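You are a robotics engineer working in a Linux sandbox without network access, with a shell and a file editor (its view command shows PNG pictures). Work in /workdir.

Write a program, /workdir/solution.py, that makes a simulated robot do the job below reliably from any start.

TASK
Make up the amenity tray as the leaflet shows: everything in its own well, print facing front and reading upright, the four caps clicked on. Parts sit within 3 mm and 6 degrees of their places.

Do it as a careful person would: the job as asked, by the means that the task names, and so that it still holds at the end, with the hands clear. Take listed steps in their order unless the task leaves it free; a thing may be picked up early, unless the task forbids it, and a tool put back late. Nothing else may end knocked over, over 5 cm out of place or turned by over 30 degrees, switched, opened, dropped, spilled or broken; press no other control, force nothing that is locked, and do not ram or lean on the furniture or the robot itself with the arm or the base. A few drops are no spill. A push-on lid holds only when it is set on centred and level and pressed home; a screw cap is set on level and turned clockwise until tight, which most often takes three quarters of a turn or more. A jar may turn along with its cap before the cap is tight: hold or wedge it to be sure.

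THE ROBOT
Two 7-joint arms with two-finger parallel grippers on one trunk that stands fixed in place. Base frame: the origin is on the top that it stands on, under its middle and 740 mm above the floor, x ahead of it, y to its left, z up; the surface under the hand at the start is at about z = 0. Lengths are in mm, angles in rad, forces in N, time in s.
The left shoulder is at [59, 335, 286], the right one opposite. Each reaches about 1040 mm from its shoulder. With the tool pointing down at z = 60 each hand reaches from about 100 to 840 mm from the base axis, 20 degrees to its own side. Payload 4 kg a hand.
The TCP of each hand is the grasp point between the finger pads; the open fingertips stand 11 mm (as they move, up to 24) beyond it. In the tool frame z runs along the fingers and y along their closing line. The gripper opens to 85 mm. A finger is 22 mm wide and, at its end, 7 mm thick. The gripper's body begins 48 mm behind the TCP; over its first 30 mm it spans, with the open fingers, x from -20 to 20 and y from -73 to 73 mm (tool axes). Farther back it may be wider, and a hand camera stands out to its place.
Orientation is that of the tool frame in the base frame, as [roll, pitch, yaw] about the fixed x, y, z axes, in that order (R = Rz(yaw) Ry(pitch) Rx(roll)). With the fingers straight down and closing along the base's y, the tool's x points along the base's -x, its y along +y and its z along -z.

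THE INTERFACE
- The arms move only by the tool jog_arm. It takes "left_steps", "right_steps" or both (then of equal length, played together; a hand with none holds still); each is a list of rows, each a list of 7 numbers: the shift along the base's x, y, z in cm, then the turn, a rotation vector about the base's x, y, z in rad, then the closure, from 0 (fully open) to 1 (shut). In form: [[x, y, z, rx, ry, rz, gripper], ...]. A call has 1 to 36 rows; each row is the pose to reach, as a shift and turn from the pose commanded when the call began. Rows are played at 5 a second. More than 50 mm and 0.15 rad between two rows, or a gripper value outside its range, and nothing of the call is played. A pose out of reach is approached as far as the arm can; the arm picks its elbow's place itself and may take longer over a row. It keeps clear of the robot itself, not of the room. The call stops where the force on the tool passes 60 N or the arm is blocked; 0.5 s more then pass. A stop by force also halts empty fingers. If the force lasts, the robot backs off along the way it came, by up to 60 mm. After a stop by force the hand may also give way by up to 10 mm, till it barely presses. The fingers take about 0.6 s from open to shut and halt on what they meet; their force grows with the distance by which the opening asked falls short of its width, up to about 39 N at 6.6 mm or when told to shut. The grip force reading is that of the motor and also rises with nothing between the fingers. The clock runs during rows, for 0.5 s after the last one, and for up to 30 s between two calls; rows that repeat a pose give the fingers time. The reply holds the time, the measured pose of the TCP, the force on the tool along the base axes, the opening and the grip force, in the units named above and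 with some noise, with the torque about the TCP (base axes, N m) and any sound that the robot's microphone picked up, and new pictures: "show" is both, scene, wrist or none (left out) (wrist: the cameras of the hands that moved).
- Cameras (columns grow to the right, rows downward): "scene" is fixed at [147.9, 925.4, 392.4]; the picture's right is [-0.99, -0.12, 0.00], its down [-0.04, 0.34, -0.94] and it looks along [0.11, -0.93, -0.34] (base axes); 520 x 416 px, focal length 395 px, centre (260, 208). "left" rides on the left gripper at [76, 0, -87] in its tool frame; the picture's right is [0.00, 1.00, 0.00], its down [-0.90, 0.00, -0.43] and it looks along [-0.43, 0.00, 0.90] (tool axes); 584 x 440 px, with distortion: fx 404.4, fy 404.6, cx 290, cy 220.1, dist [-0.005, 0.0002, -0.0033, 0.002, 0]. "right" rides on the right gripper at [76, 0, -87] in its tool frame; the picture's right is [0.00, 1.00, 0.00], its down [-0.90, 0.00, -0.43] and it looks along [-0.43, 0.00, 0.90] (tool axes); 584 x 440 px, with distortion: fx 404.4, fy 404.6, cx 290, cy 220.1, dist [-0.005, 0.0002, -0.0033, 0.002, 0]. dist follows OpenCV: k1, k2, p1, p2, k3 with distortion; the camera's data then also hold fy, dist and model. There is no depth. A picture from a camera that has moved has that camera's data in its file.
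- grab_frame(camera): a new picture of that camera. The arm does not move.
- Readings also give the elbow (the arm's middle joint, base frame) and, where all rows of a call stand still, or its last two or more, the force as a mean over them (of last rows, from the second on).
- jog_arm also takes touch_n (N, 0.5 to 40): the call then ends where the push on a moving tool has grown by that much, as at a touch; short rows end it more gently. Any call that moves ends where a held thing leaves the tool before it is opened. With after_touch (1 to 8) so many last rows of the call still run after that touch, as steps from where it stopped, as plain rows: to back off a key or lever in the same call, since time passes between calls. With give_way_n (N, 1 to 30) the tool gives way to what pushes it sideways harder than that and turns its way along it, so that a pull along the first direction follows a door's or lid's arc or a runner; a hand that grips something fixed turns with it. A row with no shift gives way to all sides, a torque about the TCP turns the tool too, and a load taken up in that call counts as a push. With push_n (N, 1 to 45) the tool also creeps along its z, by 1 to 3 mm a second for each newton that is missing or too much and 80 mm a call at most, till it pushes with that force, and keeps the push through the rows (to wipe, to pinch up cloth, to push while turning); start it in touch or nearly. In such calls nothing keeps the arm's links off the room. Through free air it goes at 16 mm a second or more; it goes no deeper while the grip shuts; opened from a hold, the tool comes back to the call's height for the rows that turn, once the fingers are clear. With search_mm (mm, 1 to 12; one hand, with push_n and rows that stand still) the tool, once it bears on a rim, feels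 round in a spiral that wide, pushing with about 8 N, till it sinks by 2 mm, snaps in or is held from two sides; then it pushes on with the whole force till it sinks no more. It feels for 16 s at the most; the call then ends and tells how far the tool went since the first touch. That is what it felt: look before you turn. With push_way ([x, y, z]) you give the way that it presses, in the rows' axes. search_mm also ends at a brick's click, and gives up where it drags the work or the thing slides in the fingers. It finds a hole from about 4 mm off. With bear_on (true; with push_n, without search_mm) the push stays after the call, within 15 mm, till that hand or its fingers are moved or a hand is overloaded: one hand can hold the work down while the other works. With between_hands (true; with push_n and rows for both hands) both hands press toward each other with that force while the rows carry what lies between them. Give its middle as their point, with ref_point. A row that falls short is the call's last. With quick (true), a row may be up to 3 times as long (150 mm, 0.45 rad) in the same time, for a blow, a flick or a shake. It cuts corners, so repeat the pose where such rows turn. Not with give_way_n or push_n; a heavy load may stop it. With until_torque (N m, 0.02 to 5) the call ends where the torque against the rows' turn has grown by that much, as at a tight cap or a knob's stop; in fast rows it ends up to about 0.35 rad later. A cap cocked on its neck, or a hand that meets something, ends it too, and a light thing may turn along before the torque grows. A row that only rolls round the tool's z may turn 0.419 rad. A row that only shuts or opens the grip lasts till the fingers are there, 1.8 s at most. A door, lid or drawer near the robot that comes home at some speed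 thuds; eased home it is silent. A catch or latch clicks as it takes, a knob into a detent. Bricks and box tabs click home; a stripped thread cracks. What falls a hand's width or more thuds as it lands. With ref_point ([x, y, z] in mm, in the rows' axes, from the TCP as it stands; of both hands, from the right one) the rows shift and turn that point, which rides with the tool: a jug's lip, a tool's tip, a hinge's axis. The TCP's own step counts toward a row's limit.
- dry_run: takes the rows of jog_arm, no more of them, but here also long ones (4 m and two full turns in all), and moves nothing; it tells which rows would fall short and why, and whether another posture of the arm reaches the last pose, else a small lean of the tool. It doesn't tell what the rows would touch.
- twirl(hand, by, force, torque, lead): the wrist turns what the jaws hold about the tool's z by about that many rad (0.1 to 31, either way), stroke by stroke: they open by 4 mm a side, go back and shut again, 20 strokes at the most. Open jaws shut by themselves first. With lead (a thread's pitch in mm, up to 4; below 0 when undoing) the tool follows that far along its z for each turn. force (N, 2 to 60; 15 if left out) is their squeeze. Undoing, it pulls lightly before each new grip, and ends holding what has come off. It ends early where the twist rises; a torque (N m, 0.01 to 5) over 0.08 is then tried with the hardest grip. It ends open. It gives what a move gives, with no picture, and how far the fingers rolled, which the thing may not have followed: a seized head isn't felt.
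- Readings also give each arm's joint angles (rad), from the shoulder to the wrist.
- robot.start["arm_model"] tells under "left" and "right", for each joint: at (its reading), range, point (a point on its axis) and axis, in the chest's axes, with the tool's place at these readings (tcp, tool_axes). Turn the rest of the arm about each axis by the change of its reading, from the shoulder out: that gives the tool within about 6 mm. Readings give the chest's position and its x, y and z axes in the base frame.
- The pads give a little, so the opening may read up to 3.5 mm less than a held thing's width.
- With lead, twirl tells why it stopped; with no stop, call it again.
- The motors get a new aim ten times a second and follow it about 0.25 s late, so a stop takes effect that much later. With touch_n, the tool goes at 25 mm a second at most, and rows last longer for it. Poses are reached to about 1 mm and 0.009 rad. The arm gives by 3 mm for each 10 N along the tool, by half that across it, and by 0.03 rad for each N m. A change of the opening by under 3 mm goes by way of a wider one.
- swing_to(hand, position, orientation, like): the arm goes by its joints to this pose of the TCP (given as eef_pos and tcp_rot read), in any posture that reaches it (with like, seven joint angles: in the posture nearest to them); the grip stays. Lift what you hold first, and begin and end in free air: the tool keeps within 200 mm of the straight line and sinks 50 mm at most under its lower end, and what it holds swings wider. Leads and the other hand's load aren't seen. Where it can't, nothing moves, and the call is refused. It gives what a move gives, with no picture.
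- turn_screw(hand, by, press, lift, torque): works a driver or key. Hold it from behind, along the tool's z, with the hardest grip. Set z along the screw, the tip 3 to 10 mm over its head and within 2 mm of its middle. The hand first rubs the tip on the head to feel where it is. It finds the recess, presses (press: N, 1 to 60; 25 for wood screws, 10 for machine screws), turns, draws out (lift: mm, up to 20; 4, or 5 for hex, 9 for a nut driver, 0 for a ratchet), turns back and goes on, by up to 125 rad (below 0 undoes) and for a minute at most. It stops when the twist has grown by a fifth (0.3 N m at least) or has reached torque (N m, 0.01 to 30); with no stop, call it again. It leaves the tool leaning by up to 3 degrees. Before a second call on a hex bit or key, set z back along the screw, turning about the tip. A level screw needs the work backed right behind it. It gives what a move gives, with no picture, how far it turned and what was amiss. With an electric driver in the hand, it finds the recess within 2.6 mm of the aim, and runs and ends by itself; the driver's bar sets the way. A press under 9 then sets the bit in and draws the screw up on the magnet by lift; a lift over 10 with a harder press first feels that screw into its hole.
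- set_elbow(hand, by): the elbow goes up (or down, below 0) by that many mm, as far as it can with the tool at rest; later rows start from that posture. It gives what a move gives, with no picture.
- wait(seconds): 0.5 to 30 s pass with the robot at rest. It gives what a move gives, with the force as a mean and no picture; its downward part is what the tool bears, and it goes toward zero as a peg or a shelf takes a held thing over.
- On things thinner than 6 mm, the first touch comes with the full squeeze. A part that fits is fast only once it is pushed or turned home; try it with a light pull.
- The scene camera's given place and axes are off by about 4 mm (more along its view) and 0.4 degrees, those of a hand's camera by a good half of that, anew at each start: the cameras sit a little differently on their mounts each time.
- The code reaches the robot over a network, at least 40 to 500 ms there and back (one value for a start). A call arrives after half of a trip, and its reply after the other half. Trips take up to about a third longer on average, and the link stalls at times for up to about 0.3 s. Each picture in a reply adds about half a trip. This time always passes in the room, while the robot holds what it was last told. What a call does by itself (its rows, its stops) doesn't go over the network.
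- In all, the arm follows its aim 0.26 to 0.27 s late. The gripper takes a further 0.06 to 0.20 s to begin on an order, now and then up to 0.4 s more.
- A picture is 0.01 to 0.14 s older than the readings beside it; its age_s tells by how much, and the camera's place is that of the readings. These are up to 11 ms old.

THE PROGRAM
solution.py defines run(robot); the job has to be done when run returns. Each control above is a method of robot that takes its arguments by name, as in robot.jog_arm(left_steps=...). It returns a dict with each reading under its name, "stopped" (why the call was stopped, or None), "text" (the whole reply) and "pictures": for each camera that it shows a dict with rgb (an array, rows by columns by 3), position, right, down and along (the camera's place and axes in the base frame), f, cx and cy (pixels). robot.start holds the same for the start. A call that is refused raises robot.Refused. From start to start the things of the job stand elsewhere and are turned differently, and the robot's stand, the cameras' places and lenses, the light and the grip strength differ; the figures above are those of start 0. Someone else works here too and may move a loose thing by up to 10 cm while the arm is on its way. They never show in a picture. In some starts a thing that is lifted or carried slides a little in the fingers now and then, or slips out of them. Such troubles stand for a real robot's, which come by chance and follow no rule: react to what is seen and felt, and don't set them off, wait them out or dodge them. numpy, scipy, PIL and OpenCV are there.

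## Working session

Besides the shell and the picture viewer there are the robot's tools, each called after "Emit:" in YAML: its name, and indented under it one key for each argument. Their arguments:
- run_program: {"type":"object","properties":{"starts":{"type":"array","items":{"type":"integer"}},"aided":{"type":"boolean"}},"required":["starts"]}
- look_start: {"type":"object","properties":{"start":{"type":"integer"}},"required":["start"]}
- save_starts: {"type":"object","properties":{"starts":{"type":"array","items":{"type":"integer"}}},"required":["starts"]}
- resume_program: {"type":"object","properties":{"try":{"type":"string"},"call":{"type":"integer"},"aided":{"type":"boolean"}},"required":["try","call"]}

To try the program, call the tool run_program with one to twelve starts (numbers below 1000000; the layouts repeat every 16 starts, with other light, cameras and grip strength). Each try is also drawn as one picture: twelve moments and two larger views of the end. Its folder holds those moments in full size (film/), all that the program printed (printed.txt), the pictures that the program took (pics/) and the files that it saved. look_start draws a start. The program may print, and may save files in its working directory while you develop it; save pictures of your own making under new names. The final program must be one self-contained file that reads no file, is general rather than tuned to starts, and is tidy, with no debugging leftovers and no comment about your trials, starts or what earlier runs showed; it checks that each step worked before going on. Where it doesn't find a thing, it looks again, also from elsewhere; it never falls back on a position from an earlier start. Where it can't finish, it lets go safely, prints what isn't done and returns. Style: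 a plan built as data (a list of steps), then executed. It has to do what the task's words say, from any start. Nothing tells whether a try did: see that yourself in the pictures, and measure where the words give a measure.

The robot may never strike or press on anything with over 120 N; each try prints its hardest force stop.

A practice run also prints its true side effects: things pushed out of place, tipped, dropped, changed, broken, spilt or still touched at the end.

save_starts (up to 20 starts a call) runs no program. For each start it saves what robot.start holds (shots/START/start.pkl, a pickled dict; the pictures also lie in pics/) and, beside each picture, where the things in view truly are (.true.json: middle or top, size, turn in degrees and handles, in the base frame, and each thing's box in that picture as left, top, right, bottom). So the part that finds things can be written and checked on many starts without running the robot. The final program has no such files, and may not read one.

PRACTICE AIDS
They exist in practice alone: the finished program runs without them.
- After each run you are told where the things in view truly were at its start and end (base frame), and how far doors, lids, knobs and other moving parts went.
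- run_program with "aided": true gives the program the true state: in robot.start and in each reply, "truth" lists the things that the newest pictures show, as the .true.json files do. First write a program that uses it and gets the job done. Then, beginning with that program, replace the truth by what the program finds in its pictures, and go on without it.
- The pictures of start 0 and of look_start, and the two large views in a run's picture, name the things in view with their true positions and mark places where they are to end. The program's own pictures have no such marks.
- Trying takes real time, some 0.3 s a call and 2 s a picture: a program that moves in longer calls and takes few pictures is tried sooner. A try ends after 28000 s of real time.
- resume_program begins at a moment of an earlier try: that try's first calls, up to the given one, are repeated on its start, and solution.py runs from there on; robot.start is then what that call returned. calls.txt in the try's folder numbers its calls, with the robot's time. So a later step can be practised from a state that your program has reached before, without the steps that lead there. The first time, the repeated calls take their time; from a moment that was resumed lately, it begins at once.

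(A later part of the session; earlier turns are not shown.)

```bash
cd /workdir && cat src/a_head.py src/b_things.py src/c_view.py src/d_fit.py
```

```text
"""Make up the amenity tray as the leaflet shows.

The hand cameras are calibrated on the tray, the parts are found by colour and
fitted by their edges, and each one is then picked up, measured in the hand, set
into its well and checked. Lengths are in mm, angles in rad, poses are 4 x 4.
"""
import itertools
from contextlib import suppress
from dataclasses import dataclass, field, replace
from functools import cached_property, lru_cache

import cv2
import numpy as np
from scipy import ndimage
from scipy.cluster.vq import kmeans2
from scipy.optimize import least_squares
from scipy.spatial import ConvexHull
from scipy.spatial.transform import Rotation

# ------------------------------------------------------------------ geometry

X, Y, Z = np.eye(3)
DOWN = np.diag([-1.0, 1.0, -1.0, 1.0])


class Trouble(Exception):
    """A step did not work; the message says what was seen or felt."""


class NoWay(Trouble):
    """A hand cannot get to a pose, and has not set out for it."""


class OutOfReach(Trouble):
    """A part can't be found, or can't be got at."""


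def make_pose(axes, place):
    pose = np.eye(4)
    pose[:3, :3], pose[:3, 3] = axes, place
    return pose


def shift(x=0.0, y=0.0, z=0.0):
    return make_pose(np.eye(3), (x, y, z))


def turn(vector):
    return make_pose(cv2.Rodrigues(np.asarray(vector, float))[0], 0.0)


def nudge(six):
    """The pose given by three shifts and a rotation vector."""
    return shift(*six[:3]) @ turn(six[3:])


def standing(x, y, yaw, z=0.0):
    return shift(x, y, z) @ turn(Z * yaw)


def inverse(pose):
    return make_pose(pose[:3, :3].T, -pose[:3, 3] @ pose[:3, :3])


def carry(pose, points):
    """Points of a frame (or of a stack of frames) in the frame above it."""
    return points @ np.swapaxes(pose[..., :3, :3], -1, -2) + (
        pose[:3, 3] if pose.ndim == 2 else pose[..., None, :3, 3])


def turn_vector(pose):
    return Rotation.from_matrix(pose[:3, :3]).as_rotvec()


def angle_between(pose, other):
    return length(turn_vector(pose @ inverse(other)))


def yaw_of(pose):
    """The turn about the vertical that is left when the lean is taken out."""
    return np.arctan2(pose[1, 0] - pose[0, 1], pose[0, 0] + pose[1, 1])


def lean_of(pose):
    return np.arccos(np.clip(pose[2, 2], -1.0, 1.0))


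def wrap(angle):
    return (angle + np.pi) % (2 * np.pi) - np.pi


def length(vectors):
    return np.linalg.norm(vectors, axis=-1)


def unit(vectors):
    return vectors / np.maximum(length(vectors), 1e-9)[..., None]


def compass(count):
    """So many level unit vectors, evenly spread."""
    angles = np.arange(count) * 2 * np.pi / count
    return np.c_[np.cos(angles), np.sin(angles), np.zeros(count)]


@dataclass
class Solid:
    """A box about its middle; its upright edges may be rounded, up to a cylinder."""
    pose: np.ndarray
    half: tuple
    radius: float = 0.0

    def moved(self, pose):
        return replace(self, pose=pose @ self.pose)

    def swollen(self, by):
        return Solid(self.pose, tuple(np.add(self.half, by)), self.radius and self.radius + by)

    def distance(self, points):
        out = np.abs((points - self.pose[:3, 3]) @ self.pose[:3, :3]) - self.half
        a, b, up = out[..., 0] + self.radius, out[..., 1] + self.radius, out[..., 2]
        side = np.hypot(np.maximum(a, 0), np.maximum(b, 0)) + np.minimum(np.maximum(a, b), 0) - self.radius
        return np.hypot(np.maximum(side, 0), np.maximum(up, 0)) + np.minimum(np.maximum(side, up), 0)


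def cylinder(radius, low, high, x=0.0, y=0.0):
    return Solid(shift(x, y, (low + high) / 2), (radius, radius, (high - low) / 2), radius)


def block(width, depth, height):
    return Solid(shift(z=height / 2), (width / 2, depth / 2, height / 2))


def clearance(points, radii, solids, enough=40.0):
    """The narrowest gap between balls and solids, as far as it is under `enough`."""
    flat = points.reshape(-1, 3)
    low, high = flat.min(0), flat.max(0)
    gap = enough
    for solid in solids:
        middle = solid.pose[:3, 3]
        if length(middle - np.clip(middle, low, high)) - length(np.array(solid.half)) - np.max(radii) < gap:
            gap = min(gap, np.min(solid.distance(points) - radii))
    return gap


def outline(x, y, z, width, depth=None, spacing=4.0):
    """Points and tangents round a level rectangle, or round a circle if it has no depth."""
    if depth is None:
        out = compass(int(np.pi * width / spacing))
        return out * width / 2 + (x, y, z), np.cross(Z, out)
    corners = np.array([(-1, -1, 0), (1, -1, 0), (1, 1, 0), (-1, 1, 0)]) * (width / 2, depth / 2, 0) + (x, y, z)
    return joined(segment(a, b, spacing) for a, b in zip(corners, np.roll(corners, -1, 0)))


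def segment(a, b, spacing):
    count = max(int(length(b - a) / spacing) - 1, 1)
    return np.linspace(a, b, count + 2)[1:-1], np.tile(unit(b - a), (count, 1))


def joined(pieces):
    return tuple(np.concatenate(column) for column in zip(*pieces))


# ------------------------------------------------------------------ the hand

FULL_OPENING = 85.0
CAMERA = np.array([76.0, 0.0, -87.0])
PAD = np.array(list(itertools.product(range(-10, 11), [0], np.arange(-25.4, -1))))  # from the middle of its tip


def fingertip(opening):
    """How far the fingertips stand beyond the TCP; they swing on a 57.5 mm link."""
    return np.sqrt(57.5 ** 2 - (opening / 2 - 5.7) ** 2) - 33.2


@lru_cache(maxsize=None)
def hand_balls(opening):
    """The hand as balls in the tool frame: middles and radii."""
    pad, tip = opening / 2, fingertip(opening)
    half = [(x, pad + out, tip - back, 0.0) for x in (-11, -4, 4, 11)
            for out, back in ((0, 0), (7, 0), (0, 12), (0, 24), (13.5, 7), (13.5, 17), (13.5, 28), (13.5, 38))]
    for x in (-9, 9):
        half += [(x * 1.3, pad + 9, tip - 47, 9), (x, 0, -61, 13), (x, 18, -64, 13), (x, 38, -75, 13)]
        half += [(x, y, z, 9) for y, z in np.linspace((pad + 25, tip - 52), (64, -78), 4)]
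    half += [(58, 28, -152, 25)]
    middle = [(83, 0, -100, 27), (-38, 0, -102, 30), (58, 0, -152, 25), (0, 0, -110, 42), (0, 0, -140, 44)]
    middle += [(0, 0, z, 52) for z in range(-175, -330, -35)]
    balls = np.vstack([half, np.array(half) * (1, -1, 1, 1), middle])
    return balls[:, :3], balls[:, 3]


def finger_solids(opening):
    """What the fingers hide from the hand's own camera, in the tool frame."""
    pad, tip = opening / 2, fingertip(opening)
    return [solid for side in (-1, 1) for solid in (
        Solid(shift(0, side * (pad + 7), tip - 19), (12.5, 8.5, 20.5)),
        Solid(shift(0, side * (pad + 17), tip - 58), (21, 19, 21)))]


# ------------------------------------------------------------------ the things

TRAY_TOP, WELL_FLOOR, BLOCK_TOP = 18.0, 6.0, 14.0
LEVELS = (0.0, WELL_FLOOR, TRAY_TOP)
TABLE = Solid(shift(300, 0, -50), (1000, 1500, 50))
LEAFLET_SOLIDS = [Solid(turn(X * -0.524) @ shift(z=153), (216, 6, 159)), block(425, 193, 6).moved(shift(y=96)),
                  block(425, 20, 170).moved(shift(y=115))]
CARD_BLOCK, CARD_FOOT = block(80, 32, BLOCK_TOP), 3.0
WELLS = [*((x, 58, 31.7) for x in (-170, -124, -78, -32)), (20, 66, 57.3, 3.5), (85, 50, 57.7), (157, 50, 57.7),
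         (-100, -12, 171.7, 25.7), (-100, -64, 171.7, 25.7), (55, -42, 57.8, 77.8),
         (150, -18, 53.7, 21.7), (150, -68, 53.7, 21.7)]  # x, y, then diameter or width and depth
TRAY_EDGES = joined(outline(x, y, TRAY_TOP, *size) for x, y, *size in [(0, 0, 400, 190), *WELLS])
CIRCLE = compass(32)
SQUARE = CIRCLE / np.abs(CIRCLE).max(1, keepdims=True)
QUARTER_TURNS = [make_pose(axes, 0.0) for axes in Rotation.create_group("O").as_matrix()]


class Tray(Solid):
    """A slab with the wells sunk into it."""
    GRID = np.dstack([*np.meshgrid(np.arange(-200, 201), np.arange(-95, 96)), np.full((191, 401), 50)])
    FROM_WALL = -np.float32([
        (block(*size, 100) if size[1:] else cylinder(size[0] / 2, 0, 100)).distance(grid - (x, y, 0))
        for grid in [GRID] for x, y, *size in WELLS]).min(0)

    def distance(self, points):
        local = carry(inverse(self.pose), points) + self.half
        return np.maximum(super().distance(points), np.minimum(sample(self.FROM_WALL, local[..., :2]), local[..., 2] - WELL_FLOOR))


SLAB = block(400, 190, TRAY_TOP)
TRAY = Tray(SLAB.pose, SLAB.half)


class Shape:
    """A surface through level rings (half width, half depth, corner radius, height), kept as its edges."""

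    def __init__(self, rings, spacing=3.0):
        wide, deep, radius, _ = np.max(rings, 0)
        arc = np.linspace(0, np.pi / 2, int(radius / 2) + 4 if radius else 1)
        grid = np.array([[(sx * (w - r) + r * np.cos(a), sy * (d - r) + r * np.sin(a), z)
                          for i, (sx, sy) in enumerate(((1, 1), (-1, 1), (-1, -1), (1, -1)))
                          for a in (arc[:-1] if radius == wide else arc) + i * np.pi / 2] for w, d, r, z in rings])
        onward = np.roll(grid, -1, 1)
        sides = unit(np.cross((onward - grid)[:-1], grid[1:] - grid[:-1]))
        faces = np.concatenate([[np.tile(-Z, (grid.shape[1], 1))], sides, [np.tile(Z, (grid.shape[1], 1))]])
        edges = [(grid[i, j], onward[i, j], faces[i + 1, j], faces[i, j]) for i, j in np.ndindex(grid.shape[:2])]
        edges += [(grid[i, j], grid[i + 1, j], sides[i, j - 1], sides[i, j]) for i, j in np.ndindex(sides.shape[:2])]
        self.points, self.tangents, self.left, self.right = joined(
            np.broadcast_arrays(*segment(a, b, spacing), left, right) for a, b, left, right in edges)
        self.sharp = np.sum(self.left * self.right, 1) < 0.55
        self.vertices = grid.reshape(-1, 3)
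        self.size = np.array([2 * wide, 2 * deep, grid[..., 2].max()])
        self.middle = Z * self.size[2] / 2
        self.levers = np.hypot(np.roll(self.size, 1), np.roll(self.size, 2)) / 2  # how far it reaches from each axis
        self.round = radius == wide
        self.flips = [shift(*self.middle) @ flip @ shift(*-self.middle) for flip in QUARTER_TURNS
                      if np.allclose(np.abs(carry(flip, self.size)), self.size, atol=4.1)]  # these hardly change its outline

    @cached_property
    def skin(self):
        """Points spread evenly over its surface, and their normals."""
        hull, chance = ConvexHull(self.vertices), np.random.default_rng(0)
        corners = self.vertices[hull.simplices]
        areas = length(np.cross(corners[:, 1] - corners[:, 0], corners[:, 2] - corners[:, 0]))
        faces = chance.choice(len(areas), 6000, p=areas / areas.sum())
        points = np.einsum("ni,nij->nj", chance.dirichlet((1, 1, 1), len(faces)), corners[faces])
        means, _ = kmeans2(np.c_[points, 5 * hull.equations[faces, :3]], 160, minit="++", seed=0)
        return means[:, :3], unit(means[:, 3:])

    def foot(self, pose):
        """The height of its lowest point."""
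        return carry(pose, self.vertices)[:, 2].min()

    def edges(self, eye):
        """Points and tangents of the edges seen from a place in its frame, and which of them are its outline."""
        left, right = (np.sum(face * (eye - self.points), 1) > 0 for face in (self.left, self.right))
        keep = (left != right) | (self.sharp & left)
        return self.points[keep], (self.tangents * np.where(left, -1, 1)[:, None])[keep], (left != right)[keep]


def turned_shape(*profile):
    return Shape([(radius, radius, radius, height) for radius, height in profile])


def box_shape(width, depth, height):
    return Shape([(width / 2, depth / 2, 0, 0), (width / 2, depth / 2, 0, height)], spacing=min(3, depth / 3))


def pebble_shape(width, depth, height, radius):
    bulges = [(radius * np.sin(a), radius * (1 - np.cos(a))) for a in np.radians([20, 45, 70, 90])]
    rings = [(width / 2 - radius + out, depth / 2 - radius + out, out, z) for out, z in bulges]
    return Shape(rings + [(*ring, height - z) for *ring, z in rings[::-1]])


class Lettering:
    """Lines of print (text, half width, bottom, top) as a grid of spots on a face, flat or bent round a bottle."""
    GRAIN = 0.5

    def __init__(self, face, lines, radius=1e6):
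        _, halves, bottoms, tops = zip(*lines)
        across, up = np.meshgrid(np.arange(-max(halves) - 1, max(halves) + 1.1, self.GRAIN),
                                 np.arange(min(bottoms) - 2.5, max(tops) + 2.1, self.GRAIN))
        ink = np.zeros(across.shape)
        for text, half, bottom, top in lines:
            sheet = cv2.putText(np.zeros((200, 1000), np.uint8), text, (50, 130), cv2.FONT_HERSHEY_SIMPLEX, 3, 1, 12)
            left, upper, wide, high = cv2.boundingRect(sheet)
            ink += ndimage.map_coordinates(ndimage.gaussian_filter(sheet * (0.6 if text == "-" else 1.0), 3), (
                upper + (top - up) / (top - bottom) * high, left + (across + half) / (2 * half) * wide), order=1)
        self.ink = self.detail(ndimage.gaussian_filter(ink, 1))
        normals = np.dstack([np.sin(across / radius), 0 * up, np.cos(across / radius)])
        self.spots = carry(face, (normals - Z) * radius + up[..., None] * Y)
        self.normals = normals @ face[:3, :3].T
        self.face = face @ shift(y=up.mean())

    @staticmethod
    def detail(grid):
        """What is left of the grid's values without grain and shading."""
        grid = ndimage.gaussian_filter(grid, 1)
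        return grid - ndimage.gaussian_filter1d(grid, 6, axis=0)


def front_face(depth):
    return shift(y=-depth / 2) @ turn(X * np.pi / 2)


@dataclass(eq=False)
class Kind:
    """What parts of one sort share. Their frame has its origin under the middle, the print facing -y."""
    shape: Shape
    solids: list
    sure: tuple  # a sighting needs these shares of the outline and of the colour
    pinches: list  # closing direction, width, reluctance
    heights: tuple  # where it may be pinched, best first
    bite: float  # how far the fingertips go past that point
    lettering: Lettering = None
    turns: int = 1  # in how many turns it fits its place
    sink: float = TRAY_TOP - WELL_FLOOR  # how deep it goes into or over what takes it
    aside: float = 0.0  # the pinch is so far off the middle, to keep one end in the camera's view
    hollow: tuple = None  # spots just outside its hollow and just inside, the end they are seen from, their contrast
    squeeze: float = 12.0  # the opening asked falls so far short of its width; cartons bear little

    @cached_property
    def grasps(self):
        """Ways to hold it: reluctance, width, and the tool's pose in its frame."""
        grasps = []
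        for (across, width, cost), (rank, height), angle in itertools.product(
                self.pinches, enumerate(self.heights), np.radians(range(0, 360, 10))):
            along = carry(turn(across * angle), Y if across[2] else -Z)
            point = self.shape.middle if across[2] else Z * height + np.cross(Z, across) * self.aside
            tool = make_pose(np.c_[np.cross(across, along), across, along], point + along * (self.bite - fingertip(width)))
            points, radii = hand_balls(width)
            if clearance(carry(tool, points[radii > 0]), radii[radii > 0], self.solids) > 1:
< truncated lines 352-440 >
...   Part("right glass", GLASS, "table", shift(157, 50, WELL_FLOOR)),
        Part("blue dental kit", KIT, "blue", shift(-100, -12, WELL_FLOOR)),
        Part("white dental kit", KIT, "white", shift(-100, -64, WELL_FLOOR)),
        Part("soap dish", DISH, "white", shift(55, -42, WELL_FLOOR)),
        Part("yellow soap", SOAP, "yellow", shift(55, -42, WELL_FLOOR + 16), "soap dish"),
        Part("shower cap box", BOX, "teal", shift(150, -18, WELL_FLOOR)),
        Part("cotton pads box", BOX, "purple", shift(150, -68, WELL_FLOOR)),
    ]


# ------------------------------------------------------------------ pictures

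# Colours as the logarithms of red and of blue over green, with white at zero.
TINTS = {
    "table": [(-0.125, -0.055), (-0.19, -0.07)], "neutral": [(0, 0.01)], "cream": [(0.025, -0.11)],
    "wood": [(0.12, -0.07), (0.24, -0.16)],
    "orange": [(0.43, -0.62), (0.5, -0.9)], "green": [(-0.3, -0.25), (-0.5, -0.38)], "pink": [(0.3, 0.02)],
    "red": [(0.85, -0.1), (0.7, -0.25)], "blue": [(-0.3, 0.3)], "yellow": [(0.1, -0.52)],
    "teal": [(-0.52, 0)], "purple": [(0.18, 0.31)],
}
PALE = {"white": (-0.45, "neutral"), "paper": (-0.2, "neutral", "cream"), "table": (-0.75, "table")}  # least brightness


class View:
    """A picture of a hand's camera, with the hand's state when it was taken."""

    def __init__(self, arm):
        picture = arm.reply["pictures"][arm.side]
        self.arm, self.tool, self.opening = arm, arm.pose, arm.read("width")
        self.rgb = np.asarray(picture["rgb"], np.float32)
        axes = Rotation.from_matrix(np.c_[picture["right"], picture["down"], picture["along"]]).as_matrix()
        self.given = make_pose(axes, picture["position"])
        self.focal = np.array([picture["f"], picture.get("fy", picture["f"])])
        self.centre = np.array([picture["cx"], picture["cy"]])
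        self.distortion = picture.get("dist", np.zeros(5))
        self.size = np.array(self.rgb.shape[1::-1])
        self.fingers = [solid.moved(self.tool) for solid in finger_solids(self.opening)]

    @property
    def pose(self):
        return self.given @ self.arm.lens_fix

    @property
    def eye(self):
        return self.pose[:3, 3]

    def logs(self):
        """Each pixel's tint as the camera gives it, and the logarithm of its brightness."""
        logs = np.log(cv2.GaussianBlur(self.rgb, (0, 0), 0.7) + 10)
        return logs[..., ::2] - logs[..., 1:2], logs.mean(2)

    @cached_property
    def shades(self):
        """The number of each pixel's nearest tint, and the logarithm of its brightness over the table's."""
        tint, light = self.logs()
        red, blue = (tint[..., i] - np.float32(self.arm.colour_cast[i]) for i in (0, 1))
        nearest = np.argmin([np.min([(red - r) ** 2 + (blue - b) ** 2 for r, b in tints], 0)
                             for tints in TINTS.values()], 0).astype(np.uint8)
        return nearest, light - (np.median(light[nearest == 0]) if np.mean(nearest == 0) > 0.05 else 5.1)

    def colour(self, name):
        """Where the picture has this colour."""
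        nearest, light = self.shades

        def tinted(*names):
            return np.isin(list(TINTS), names)[nearest]

        if name == "black":
            mask = tinted("neutral", "cream", "table") & (light < -0.75) | tinted("neutral") & (light < -0.25)
        elif name == "glass":  # it darkens the table behind it
            plain = tinted("table")
            for _ in range(3):
                shade = light - cv2.blur(light * plain, (151, 151)) / (cv2.blur(np.float32(plain), (151, 151)) + 1e-6)
                plain = tinted("table") & (shade > -0.04)
            mask = tinted("table") & (shade < -0.11)
        elif name == "pale":  # print, labels, and highlights on glossy faces
            mask = (self.colour("paper") > 0) | (light > 0) & (self.logs()[0][..., 1] > self.arm.colour_cast[1] - 0.015)
        elif name in PALE:
            mask = tinted(*PALE[name][1:]) & (light > PALE[name][0])
        else:
            mask = tinted(name)
        return mask.astype(np.float32)

    @cached_property
    def open_field(self):
        """Where the picture shows neither the fingers nor its own border."""
        mask = np.zeros(self.size[::-1], np.float32)
        mask[2:-2, 2:-2] = 1
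        for solid in self.fingers:
            corners = np.array(list(itertools.product((-1, 1), repeat=3))) * solid.half
            fill_hull(mask, self.project(carry(solid.pose, corners)), 0)
        return mask

    def project(self, points):
        local = carry(inverse(self.pose), points)
        depth = np.maximum(local[..., 2], 0.3 * length(local[..., :2]) + 1e-6)
        x, y = local[..., 0] / depth, local[..., 1] / depth
        k1, k2, p1, p2, k3 = self.distortion
        r = x * x + y * y
        gain = 1 + r * (k1 + r * (k2 + r * k3))
        return np.stack([x * gain + 2 * p1 * x * y + p2 * (r + 2 * x * x),
                         y * gain + 2 * p2 * x * y + p1 * (r + 2 * y * y)], -1) * self.focal + self.centre

    def on_level(self, pixels, height):
        """Where the rays of these pixels meet a level plane (without the slight distortion)."""
        flat = (np.asarray(pixels) - self.centre) / self.focal
        rays = np.concatenate([flat, np.ones_like(flat[..., :1])], -1) @ self.pose[:3, :3].T
        return self.eye + rays * (height - self.eye[2]) / np.minimum(rays[..., 2:], -0.05)

    def sees(self, points, solids=(), border=3):
        pixels = self.project(points)
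        inside = np.all((pixels > border) & (pixels < self.size - 1 - border), -1)
        return inside & in_sight(self.eye, points, [*self.fingers, *solids])


def in_sight(eye, points, solids):
    """Which points no solid hides from the eye."""
    free = np.ones(points.shape[:-1], bool)
    middle = points.reshape(-1, 3).mean(0)
    sight, extent = middle - eye, length(points - middle).max()
    for solid in solids:
        offset = solid.pose[:3, 3] - eye
        if length(offset - sight * np.clip(offset @ sight / (sight @ sight), 0, 1)) > extent + np.linalg.norm(solid.half):
            continue
        start = carry(inverse(solid.pose), eye)
        ray = carry(inverse(solid.pose), points) - start + 1e-9
        ends = (np.multiply.outer((-1, 1), solid.half) - start) / ray[..., None, :]
        enter, leave = ends.min(-2).max(-1), ends.max(-2).min(-1)
        if solid.radius:
            a, b = np.sum(ray[..., :2] ** 2, -1), ray[..., :2] @ start[:2]
            root = np.sqrt(np.maximum(b * b - a * (start[:2] @ start[:2] - solid.radius ** 2), 0))
            enter, leave = np.maximum(enter, (-b - root) / a), np.minimum(leave, (root - b) / a)
        free &= np.maximum(enter, 0) >= np.minimum(leave, 1 - 0.5 / length(ray))
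    return free


def fill_hull(mask, pixels, value=1):
    cv2.fillConvexPoly(mask, cv2.convexHull(np.round(pixels * 8).astype(np.int32)), value, shift=3)
    return mask


def colour_cast(views):
    """How far a camera's tints are off, told by the commonest pale green in its pictures: the table's."""
    tints = np.concatenate([tint[light > 4.2][::7] for tint, light in map(View.logs, views)])
    tints = tints[(tints.sum(1) < -0.12) & (tints.sum(1) > -0.3)]
    middle = np.median(tints, 0)
    for _ in range(5):
        middle = np.median(tints[length(tints - middle) < np.percentile(length(tints - middle), 50)], 0)
    return middle - TINTS["table"][0]


def sample(image, pixels):
    """The image's values at pixels of any shape."""
    flat = pixels.reshape(-1, 2).astype(np.float32)
    padded = np.resize(flat, (len(flat) // 1024 + 1, 1024, 2))
    values = cv2.remap(image, padded, None, cv2.INTER_LINEAR, borderMode=cv2.BORDER_REPLICATE)
    return values.reshape(-1, *image.shape[2:])[:len(flat)].reshape(pixels.shape[:-1] + image.shape[2:])


# ------------------------------------------------------------------ fitting edges

PROFILE_STEP = 0.5


class Crossings:
    """Short lines through a picture, across the places where a model's edges should be."""

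    def __init__(self, view, pose, points, tangents, reach):
        self.view, self.points = view, points
        self.pixels = view.project(carry(pose, points))
        along = unit(view.project(carry(pose, points + 0.1 * tangents)) - self.pixels)
        self.normals = np.c_[along[:, 1], -along[:, 0]]
        self.offsets = np.arange(-np.ceil(reach) - 1, np.ceil(reach) + 1.1, PROFILE_STEP)
        self.lines = self.pixels[:, None] + self.offsets[:, None] * self.normals[:, None]
        colours = np.mean([sample(view.rgb, self.lines + along[:, None] * side) for side in (-1, 0, 1)], 0)
        self.strength = length(ndimage.gaussian_filter1d(colours, 1.3, axis=1, order=1, mode="nearest")) / PROFILE_STEP

    def moved(self, pose):
        """How far along its line each edge lies at this pose, in pixels."""
        return np.sum((self.view.project(carry(pose, self.points)) - self.pixels) * self.normals, -1)

    def found(self, spread, contrast=8.0):
        """The offset of the best edge near the middle of each line, and a weight for it."""
        before, here, after = self.strength[:, :-2], self.strength[:, 1:-1], self.strength[:, 2:]
        peaks = here * (here >= before) * (here > after)
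        at = np.arange(len(peaks)), np.argmax(np.sqrt(peaks) * np.exp(-0.5 * (self.offsets[1:-1] / spread) ** 2), 1)
        between = 0.5 * (before[at] - after[at]) / np.minimum(before[at] - 2 * here[at] + after[at], -1e-6)
        return self.offsets[1:-1][at[1]] + np.clip(between, -1, 1) * PROFILE_STEP, np.clip(peaks[at] / contrast - 0.3, 0, 1)


def tray_crossings(view, tray, solids, reach):
    points, tangents = TRAY_EDGES
    seen = view.sees(carry(tray, points), solids, reach + 2)
    return Crossings(view, tray, points[seen], tangents[seen], reach)


def fit_tray(views, tray, solids, calibrate=False):
    """The tray's pose from its edges and, if asked, the camera's true place on the hand."""
    arm, guess = views[0].arm, tray
    for reach in (8, 4, 2):
        sets = [tray_crossings(view, tray, solids, reach) for view in views]
        edges = [crossings.found(0.7 * reach) for crossings in sets]
        fix = np.r_[arm.lens_fix[:3, 3], turn_vector(arm.lens_fix)]

        def misfit(numbers):
            if calibrate:
                arm.lens_fix = nudge(numbers[3:])
            pose = tray @ standing(*numbers[:3])
            change = inverse(guess) @ pose  # held back a little, for pictures that show few edges
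            return np.concatenate([*((c.moved(pose) - offset) * weight for c, (offset, weight) in zip(sets, edges)),
                                   np.tile([*change[:2, 3] / 12, yaw_of(change) * 40], 9)])

        best = least_squares(misfit, np.r_[0, 0, 0, fix if calibrate else []], loss="cauchy", f_scale=0.2 * reach, x_scale="jac")
        misfit(best.x)
        tray = tray @ standing(*best.x[:3])
    weight = np.concatenate([weight for _, weight in edges])
    return tray, np.mean((np.abs(best.fun[:len(weight)]) < 1) & (weight > 0.3))


def say_of(slopes):
    """A weight for each edge point that is greater where few others tell the same, as at a long box's ends."""
    return np.sum(slopes * np.linalg.solve(slopes @ slopes.T + np.eye(len(slopes)), slopes), 0) ** 0.7


def fit_part(views, part, pose, frame, spread, solids):
    """A part's pose by its edges, and the share of its outline that is found there.

    It may be off the given pose by about `spread`: three shifts and three turns in `frame`.
    """
    spread = np.asarray(spread, float)
    basis = np.diag(spread)[spread > 0]
    contrast = 2.5 if part.kind is GLASS else 5.0
    scatter = np.random.default_rng(0).normal(size=(1500, len(basis)))
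    scatter[0] = 0

    def pose_at(numbers):
        return frame @ nudge(numbers @ basis) @ inverse(frame) @ pose

    def cross(numbers, reach):
        now, sets, is_outline = pose_at(numbers), [], []
        for view in views:
            points, tangents, outer = part.kind.shape.edges(carry(inverse(now), view.eye))
            seen = view.sees(carry(now, points), solids)
            sets.append(Crossings(view, now, points[seen], tangents[seen], reach))
            is_outline += list(outer[seen])
        nudged = [pose_at(numbers + 0.01 * way) for way in np.eye(len(basis))]
        return sets, np.hstack([[crossings.moved(near) * 100 for near in nudged] for crossings in sets]), np.array(is_outline)

    numbers = np.zeros(len(basis))
    _, slopes, is_outline = cross(numbers, 1)
    if is_outline.sum() < 10:
        return pose, 0.0
    pixels = np.percentile(length(slopes.T), 90)
    colours = [view.colour(part.colour) * (part.kind is not GLASS) for view in views]
    for scale in (1.0, 0.3):
        sets, slopes, is_outline = cross(numbers, 2.5 * scale * pixels + 2)
        inside = np.vstack([sample(colour, crossings.lines) for colour, crossings in zip(colours, sets)])
        merit = np.tanh(np.vstack([crossings.strength for crossings in sets]) / (2 * contrast))
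        merit -= is_outline[:, None] * 5 * ndimage.gaussian_filter1d(inside, 3, axis=1, order=1, mode="nearest")
        merit *= say_of(slopes)[:, None]
        step = np.zeros(len(basis))
        for width in scale * np.array([1.0, 0.4, 0.15]):
            blurred = ndimage.gaussian_filter1d(merit, 1 + 0.25 * width * pixels, axis=1, mode="constant")
            trials = step + scatter * width
            at = np.clip(np.round((trials @ slopes - sets[0].offsets[0]) / PROFILE_STEP), 0, merit.shape[1] - 1)
            total = blurred[np.arange(len(merit)), at.astype(int)].sum(1)
            step = trials[np.argmax(total * (1 - 0.02 * length(numbers + trials) ** 2))]
        numbers = numbers + step
    for reach in (3, 2):
        sets, slopes, is_outline = cross(numbers, reach)
        offset, weight = joined(crossings.found(0.6 * reach, contrast) for crossings in sets)
        slopes, numbers = np.vstack([slopes, is_outline]), np.r_[numbers, 0]  # blur may swell the whole outline
        for _ in range(5):
            trust = 0.3 * weight / (1 + (offset / (0.3 * reach)) ** 2)
            step = np.linalg.solve((slopes * trust) @ slopes.T + np.eye(len(slopes)), (slopes * trust) @ offset - numbers)
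            numbers, offset = numbers + step, offset - step @ slopes
        numbers, offset = numbers[:-1], offset + 0.5 * numbers[-1]
    say = is_outline * say_of(slopes[:-1])
    return pose_at(numbers), np.sum(say * weight * (np.abs(offset) < 1.2)) / (say.sum() + 1e-9)


def fit_resting(view, part, pose, solids, slack):
    """As fit_part, for a part that can only have slid on what it rests on."""
    shape = part.kind.shape
    middle = carry(pose, shape.middle)
    spin = 0 if shape.round and abs(pose[2, 2]) > 0.99 else slack / length((carry(pose, shape.vertices) - middle)[:, :2]).max()
    return fit_part([view], part, pose, shift(*middle), (slack, slack, 0, 0, 0, spin), solids)
```

```bash
cd /workdir && sed -n 150,250p src/b_things.py; cat src/e_find.py src/e_print.py
```

```text
            tool = make_pose(np.c_[np.cross(across, along), across, along], point + along * (self.bite - fingertip(width)))
            points, radii = hand_balls(width)
            if clearance(carry(tool, points[radii > 0]), radii[radii > 0], self.solids) > 1:
                grasps.append((cost + rank, width, tool))
        return grasps

    @cached_property
    def rests(self):
        """Ways to rest on a level, with its middle over the origin, and how many holds each is from upright."""
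        rests = []
        for way in (0 * Z, X, -X, Y, -Y, 2 * X):
            pose = turn(way * np.pi / 2) @ shift(*-self.shape.middle)
            direct = any(np.allclose(way, across) for across, _, _ in self.pinches)
            rests.append((int(way.any()) * (2 - direct), shift(z=-self.shape.foot(pose)) @ pose))
        return rests


def both_ways(*pinches):
    return [(sign * across, width, cost) for across, width, cost in pinches for sign in (1, -1)]


BOTTLE = Kind(
    turned_shape((15, 0), (15, 54), (7, 72)), [cylinder(15, 0, 57), cylinder(8, 57, 72)], sure=(0.7, 0.3),
    pinches=[(way, 30, 1 + way[0]) for way in compass(24)], heights=(40, 47), bite=10,
    lettering=Lettering(turn(Z * -0.03) @ front_face(30), radius=15, lines=[
        ("Bramelune", 12.8, 41, 45), ("-", 7.5, 38.4, 39), ("-", 16, 31, 35.5), ("35 ml", 9.3, 23, 28.5)]))
CAP = Kind(
    turned_shape((11.4, 0), (11.4, 15)), [cylinder(11.5, 0, 15)], sure=(0.9, 0.55),
    pinches=both_ways((X, 23, 0)), heights=(6.5, 9.5), bite=4, turns=24, sink=10, squeeze=23,
    hollow=(9.3 * CIRCLE, 6.6 * CIRCLE, -1, 0.25))
CARD = Kind(
    box_shape(56, 3, 70), [block(56, 3, 70)], sure=(0.55, 0.2),
    pinches=both_ways((Y, 3, 0), (X, 56, 6)), heights=(50, 60, 35, 15), bite=10,
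    lettering=Lettering(front_face(3), [("Bramelune", 19.5, 53.5, 59.5), ("-", 11, 46.3, 47.3), ("WELCOME", 24, 30.5, 37.5)]))
GLASS = Kind(
    turned_shape((27, 0), (28, 85)), [cylinder(28, 0, 85)], sure=(0.88, 0.7),
    pinches=both_ways((X, 56, 0)), heights=(68, 76, 55), bite=12, turns=24, hollow=(24 * CIRCLE + 5 * Z, 24 * CIRCLE + 13 * Z, 0, 0.08))
KIT = Kind(
    box_shape(170, 24, 26), [block(170, 24, 26)], sure=(0.5, 0.5),
    pinches=both_ways((Y, 24, 0), (Z, 26, 0)), heights=(17.5,), bite=3, aside=15, squeeze=4.5,
    lettering=Lettering(shift(z=26), [("DENTAL KIT", 40, -5, 5)]))
DISH = Kind(
    Shape([(28, 38, 6, 0), (28, 38, 6, 25.7)]), [block(56, 76, 26)], sure=(0.5, 0.75),
    pinches=both_ways((X, 56, 0), (Y, 76, 4)), heights=(17.5,), bite=3, turns=2,
    hollow=(SQUARE * (25.5, 35.5, 0) + 25 * Z, SQUARE * (21.5, 31.5, 0) + 25 * Z, 1, 0.3))
SOAP = Kind(
    pebble_shape(42, 62, 22, 5.4), [block(42, 62, 22)], sure=(0.55, 0.8),
    pinches=both_ways((X, 42, 0), (Y, 62, 1)), heights=(14.5, 17, 20), bite=3, turns=2, sink=10)
BOX = Kind(
    box_shape(52, 20, 56), [block(52, 20, 56)], sure=(0.62, 0.5),
    pinches=both_ways((Y, 20, 0), (X, 52, 1.5)), heights=(40, 46, 51), bite=8, squeeze=4.5,
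    lettering=Lettering(front_face(20), [
        ("Bramelune", 18, 42.5, 48), ("-", 10.5, 36.3, 37.3), ("-", 22, 23, 30.5), ("-", 16, 8, 18)]))


@dataclass(eq=False)
class Part:
    """A step of the plan, and what is known of its part so far."""
    name: str
    kind: Kind
    colour: str
    place: np.ndarray  # its pose on the tray
    rests_on: str = "tray"
    pose: np.ndarray = None
    last_place: np.ndarray = None
    in_view: bool = False
    oriented: bool = False  # it is known which way its print faces and reads
    has_fallen: bool = False
    inspected: bool = False  # it is known how it has come to lie
    placed: bool = False
    failed_holds: list = field(default_factory=list)
    stages_used: list = field(default_factory=list)

    @property
    def middle(self):
        return carry(self.pose, self.kind.shape.middle)

    @property
    def solids(self):
        return [] if self.pose is None else [solid.moved(self.pose) for solid in self.kind.solids]


def make_plan():
    """The leaflet's steps in their order."""
    bottles = [("shampoo", "orange", -170), ("conditioner", "cream", -124),
               ("bath gel", "green", -78), ("body lotion", "pink", -32)]
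    return [
        *(Part(name, BOTTLE, colour, shift(x, 58, WELL_FLOOR)) for name, colour, x in bottles),
        *(Part(f"cap of the {name}", CAP, "black", shift(x, 58, WELL_FLOOR + 62), name) for name, _, x in bottles),
        Part("welcome card", CARD, "red", shift(20, 66, WELL_FLOOR)),
        Part("left glass", GLASS, "table", shift(85, 50, WELL_FLOOR)),
        Part("right glass", GLASS, "table", shift(157, 50, WELL_FLOOR)),
        Part("blue dental kit", KIT, "blue", shift(-100, -12, WELL_FLOOR)),
        Part("white dental kit", KIT, "white", shift(-100, -64, WELL_FLOOR)),
        Part("soap dish", DISH, "white", shift(55, -42, WELL_FLOOR)),
        Part("yellow soap", SOAP, "yellow", shift(55, -42, WELL_FLOOR + 16), "soap dish"),
        Part("shower cap box", BOX, "teal", shift(150, -18, WELL_FLOOR)),
        Part("cotton pads box", BOX, "purple", shift(150, -68, WELL_FLOOR)),
    ]


# ------------------------------------------------------------------ finding things

CELL = 4.0
AROUND = compass(24)[:, :2]
MAP_CELLS = np.stack(np.meshgrid(np.arange(-100, 900, CELL), np.arange(-1000, 1000, CELL), [0.0], indexing="ij"), -1)[:, :, 0]


def colour_maps(views, names, height):
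    """For each cell of the map, the share of the views that show each of these colours there."""
    sums, count = np.zeros((len(names), *MAP_CELLS.shape[:2]), np.float32), 1e-3
    for view in views:
        pixels = view.project(MAP_CELLS + Z * height)
        seen = sample(view.open_field, pixels)
        sums += [sample(view.colour(name), pixels) * seen for name in names]
        count = count + seen
    return sums / count


def best_match(evidence, pattern, yaws):
    """The standing pose at which a pattern (a function of points in its frame) best matches a map."""
    steps = np.arange(-62, 63) * CELL
    patch = np.stack(np.meshgrid(steps, steps, [0.0], indexing="ij"), -1)[:, :, 0]
    matches = []
    for yaw in yaws:
        kernel = pattern(carry(turn(Z * -yaw), patch)).astype(np.float32)
        match = cv2.filter2D(evidence, -1, kernel / np.abs(kernel).sum(), borderType=cv2.BORDER_CONSTANT)
        matches.append((match.max(), *MAP_CELLS.reshape(-1, 3)[match.argmax(), :2], yaw))
    score, *numbers = max(matches)
    return standing(*numbers), score


def find_tray(views):
    def pattern(points):
        return np.where(TRAY.distance(points + Z * 9) < 0, 1, -1) * (SLAB.distance(points) < 16)

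    wood, table, cream = colour_maps(views, ("wood", "table", "cream"), TRAY_TOP)
    return best_match(wood - table - cream, pattern, np.radians(np.arange(0, 360, 2.5)))


def find_leaflet(views):
    """The middle of the leaflet's foot: a strip of paper with the table before it and beside it."""
    def pattern(points):
        x, y = np.abs(points[..., 0]), points[..., 1]
        return np.where((x < 210) & (y > 0), 1, -1) * (x < 230) * (y > -16) * (y < np.where(x > 190, 50, 16))

    paper, table = colour_maps(views, ("paper", "table"), 8.0)
    return best_match(paper - table, pattern, np.radians(np.arange(-130, -49, 2)))


def find_table(views):
    """The corners of the table top, as a contour in x and y."""
    green = ndimage.binary_opening(colour_maps(views, ["table"], 0.0)[0] > 0.5, iterations=3)
    labels, _ = ndimage.label(green)
    return cv2.convexHull(MAP_CELLS[labels == np.argmax(np.bincount(labels[green]))][:, :2].astype(np.float32))


def extents(pixels):
    """How far a set of pixels reaches in each of the directions round it."""
    return np.max(pixels @ AROUND.T, -2)


def patches(view, part):
    """The extents of the patches of a part's colour."""
    own = cv2.morphologyEx(view.colour(part.colour) * view.open_field, cv2.MORPH_OPEN, np.ones((2, 2)))
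    scale = view.focal[0] / view.eye[2]
    mask = cv2.morphologyEx(own, cv2.MORPH_CLOSE, np.ones((int(2 * scale) * 2 + 1,) * 2)).astype(np.uint8)
    hulls = map(cv2.convexHull, cv2.findContours(mask, cv2.RETR_EXTERNAL, cv2.CHAIN_APPROX_SIMPLE)[0])
    face = np.prod(np.sort(part.kind.shape.size)[::2]) * scale ** 2
    return [extents(hull[:, 0]) for hull in hulls if max(0.1 * face, 40) < cv2.contourArea(hull) < 40 * face]


def patch_misfit(drawn, patch):
    """The shift that lays drawn extents best over a patch's, and by how much they then stand out all round."""
    slide = (patch - drawn) @ AROUND * 2 / len(AROUND)
    return slide, drawn + slide @ AROUND.T - patch


def patch_guesses(view, part, rest):
    """Poses at which the part, resting in this way, would cover a patch of its colour."""
    shape = part.kind.shape
    middle = carry(rest, shape.middle)
    yaws = [0] if shape.round and abs(rest[2, 2]) > 0.99 else np.radians(range(-180, 180 if shape.round else 0, 4))
    for patch in patches(view, part):
        centre = patch_misfit(0, patch)[0]
        place = view.on_level(centre, middle[2])
        poses = np.array([standing(*place[:2], yaw) for yaw in yaws]) @ shift(*-middle[:2]) @ rest
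        slides, spare = patch_misfit(extents(view.project(carry(poses, shape.vertices))), patch)
        best = np.argmin(np.mean(np.maximum(spare, -3 * spare), 1))
        size = np.mean(patch)
        if -0.3 * size < np.mean(spare[best]) < 1.3 * size:
            loose = AROUND[np.argmax(spare[best])] * spare[best].max()
            for end in (0, 1, -1) if length(loose) > 6 else (0,):
                yield shift(*(view.on_level(centre + slides[best] + end * loose, middle[2]) - place)) @ poses[best]


def glass_guesses(view, height):
    """Poses at which a standing glass's faint, darker outline shows on the table."""
    radius, tall = GLASS.shape.size[0] / 2, GLASS.shape.size[2]
    light = cv2.GaussianBlur(view.logs()[1], (0, 0), 1.2)
    plain = cv2.erode(view.colour("table") * view.open_field, np.ones((5, 5)))
    slope = np.dstack(np.gradient(light)[::-1])
    slope *= (plain / np.maximum(length(slope), 0.02))[..., None]
    columns, rows = np.meshgrid(np.arange(0, view.size[0], 3), np.arange(0, view.size[1], 3))
    places = view.on_level(np.dstack([columns, rows]), height + tall / 2) - Z * tall / 2
    score = 0
    for out in compass(24):
        rim_is_outline = (places + out * radius - view.eye) @ out > 0
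        points = places + out * radius + Z * tall * rim_is_outline[..., None]
        pixels = view.project(points)
        along = unit(view.project(points + np.cross(out, Z)) - pixels)
        score = score + np.sum(sample(slope, pixels) * along[..., ::-1] * (1, -1), -1) / 24
    return [shift(*place) for place in places[(score > 0.35) & (score == ndimage.maximum_filter(score, 9))]]


def colour_share(view, part, pose, solids):
    """The share of the part's colour inside its outline, less the share just outside."""
    shape = part.kind.shape
    if part.kind is GLASS and shape.foot(pose) > 3:
        return 1.0  # off the table it has no colour to go by
    points, _, is_outline = shape.edges(carry(inverse(pose), view.eye))
    rim, middle = carry(pose, points[is_outline]), carry(pose, shape.middle)
    sight = unit(middle - view.eye)
    outward = unit(rim - middle - np.outer((rim - middle) @ sight, sight))
    colour = view.colour(part.colour)

    def share(spots):
        seen = view.sees(spots, solids)
        return np.sum(sample(colour, view.project(spots)) * seen) / max(seen.sum(), 0.5 * len(spots))

    inside = share(np.vstack([middle + (rim - middle) * t for t in (0.3, 0.55, 0.7, 0.85)]))
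    return inside if part.kind is GLASS else inside - share(rim + 7 * outward)


def share_in_view(view, part, pose, solids):
    """How much of the part's outline this view could show."""
    points, _, is_outline = part.kind.shape.edges(carry(inverse(pose), view.eye))
    return view.sees(carry(pose, points[is_outline]), solids).mean()


def distance_between(part, pose, other):
    """How far apart the part's corners are in two poses, at the most."""
    return length(carry(pose - other, part.kind.shape.vertices)).max()


def turned_like(part, pose, other):
    """Of the poses that give the part the same outline, the one nearest to another."""
    if part.kind.shape.round:
        return pose @ turn(Z * yaw_of(inverse(pose) @ other))
    return min((pose @ flip for flip in part.kind.shape.flips), key=lambda twin: angle_between(twin, other))


def sighting(view, part, guess, solids, slack=4.0, colour_granted=0.0):
    """The part's pose near a guess, and a mark for it that is 1 or more where it is surely there."""
    pose, support = fit_resting(view, part, guess, solids, slack)
    if support > 0.3 and distance_between(part, pose, guess) > 1.5 * slack:
        pose, support = fit_resting(view, part, pose, solids, slack)
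    colour = np.clip(colour_share(view, part, pose, solids) / part.kind.sure[1], colour_granted, 1)
    return pose, colour * support / part.kind.sure[0]


# ------------------------------------------------------------------ reading print

def print_match(view, part, pose, solids):
    """How well the picture shows the part's print where this pose has it; zero if that place can't be seen."""
    lettering = part.kind.lettering
    spots = carry(pose, lettering.spots)
    seen = np.sum((lettering.normals @ pose[:3, :3].T) * unit(view.eye - spots), -1) > 0.22
    if seen.mean() > 0.55:
        seen &= view.sees(spots, solids)
    if seen.mean() <= 0.55:
        return 0.0
    found = lettering.detail(np.log(sample(view.rgb, view.project(spots)).mean(-1) + 10))[seen]
    ink = lettering.ink[seen] * (-1 if part.kind is BOTTLE or part.colour == "white" else 1)
    return found @ ink / np.sqrt((found @ found + 0.015 ** 2 * len(ink)) * (ink @ ink))


def print_normal(part, pose):
    return (pose @ part.kind.lettering.face)[:3, 2]


def faces_eye(part, pose, eye):
    """Whether the print would be read well from there: not too flat on, a bottle's from its front."""
    x, _, z = unit(carry(inverse(pose @ part.kind.lettering.face), eye))
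    return z > 0.35 and abs(x) < 0.5 * z if part.kind.shape.round else z > 0.48


def lookalikes(part, degrees):
    """The poses that its outline leaves open; a round part's in these turns."""
    shape = part.kind.shape
    if shape.round:
        return [part.pose @ turn(Z * angle) for angle in np.radians(degrees)]
    poses = [part.pose @ flip for flip in shape.flips if part.has_fallen or flip[2, 2] > 0.5]
    poses.sort(key=lambda pose: 3 * lean_of(pose) + angle_between(pose, part.pose))
    return [shift(z=shape.foot(part.pose) - shape.foot(pose)) @ pose for pose in poses]


def read_print(view, part, solids):
    """Of the poses that its outline leaves open, the one that the part's print shows, and how well."""
    def best_of(poses, offsets):
        trials = list(itertools.product(poses, offsets))
        marks = [print_match(view, part, pose @ shift(*offset), solids) for pose, offset in trials]
        return *trials[np.argmax(marks)], max(marks)

    poses = lookalikes(part, range(0, 360, 6))
    if not part.kind.shape.round:
        return best_of(poses, np.outer(np.linspace(-1.6, 1.6, 5), print_normal(part, np.eye(4))))[::2]
    pose, offset, _ = best_of(poses, np.outer(np.linspace(-2.6, 2.6, 5), Z))
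    poses = [pose @ turn(Z * angle) for angle in np.radians(np.arange(-5, 5.1, 0.5))]
    return best_of(poses, offset + np.outer((-0.5, 0, 0.5), Z))[::2]
```

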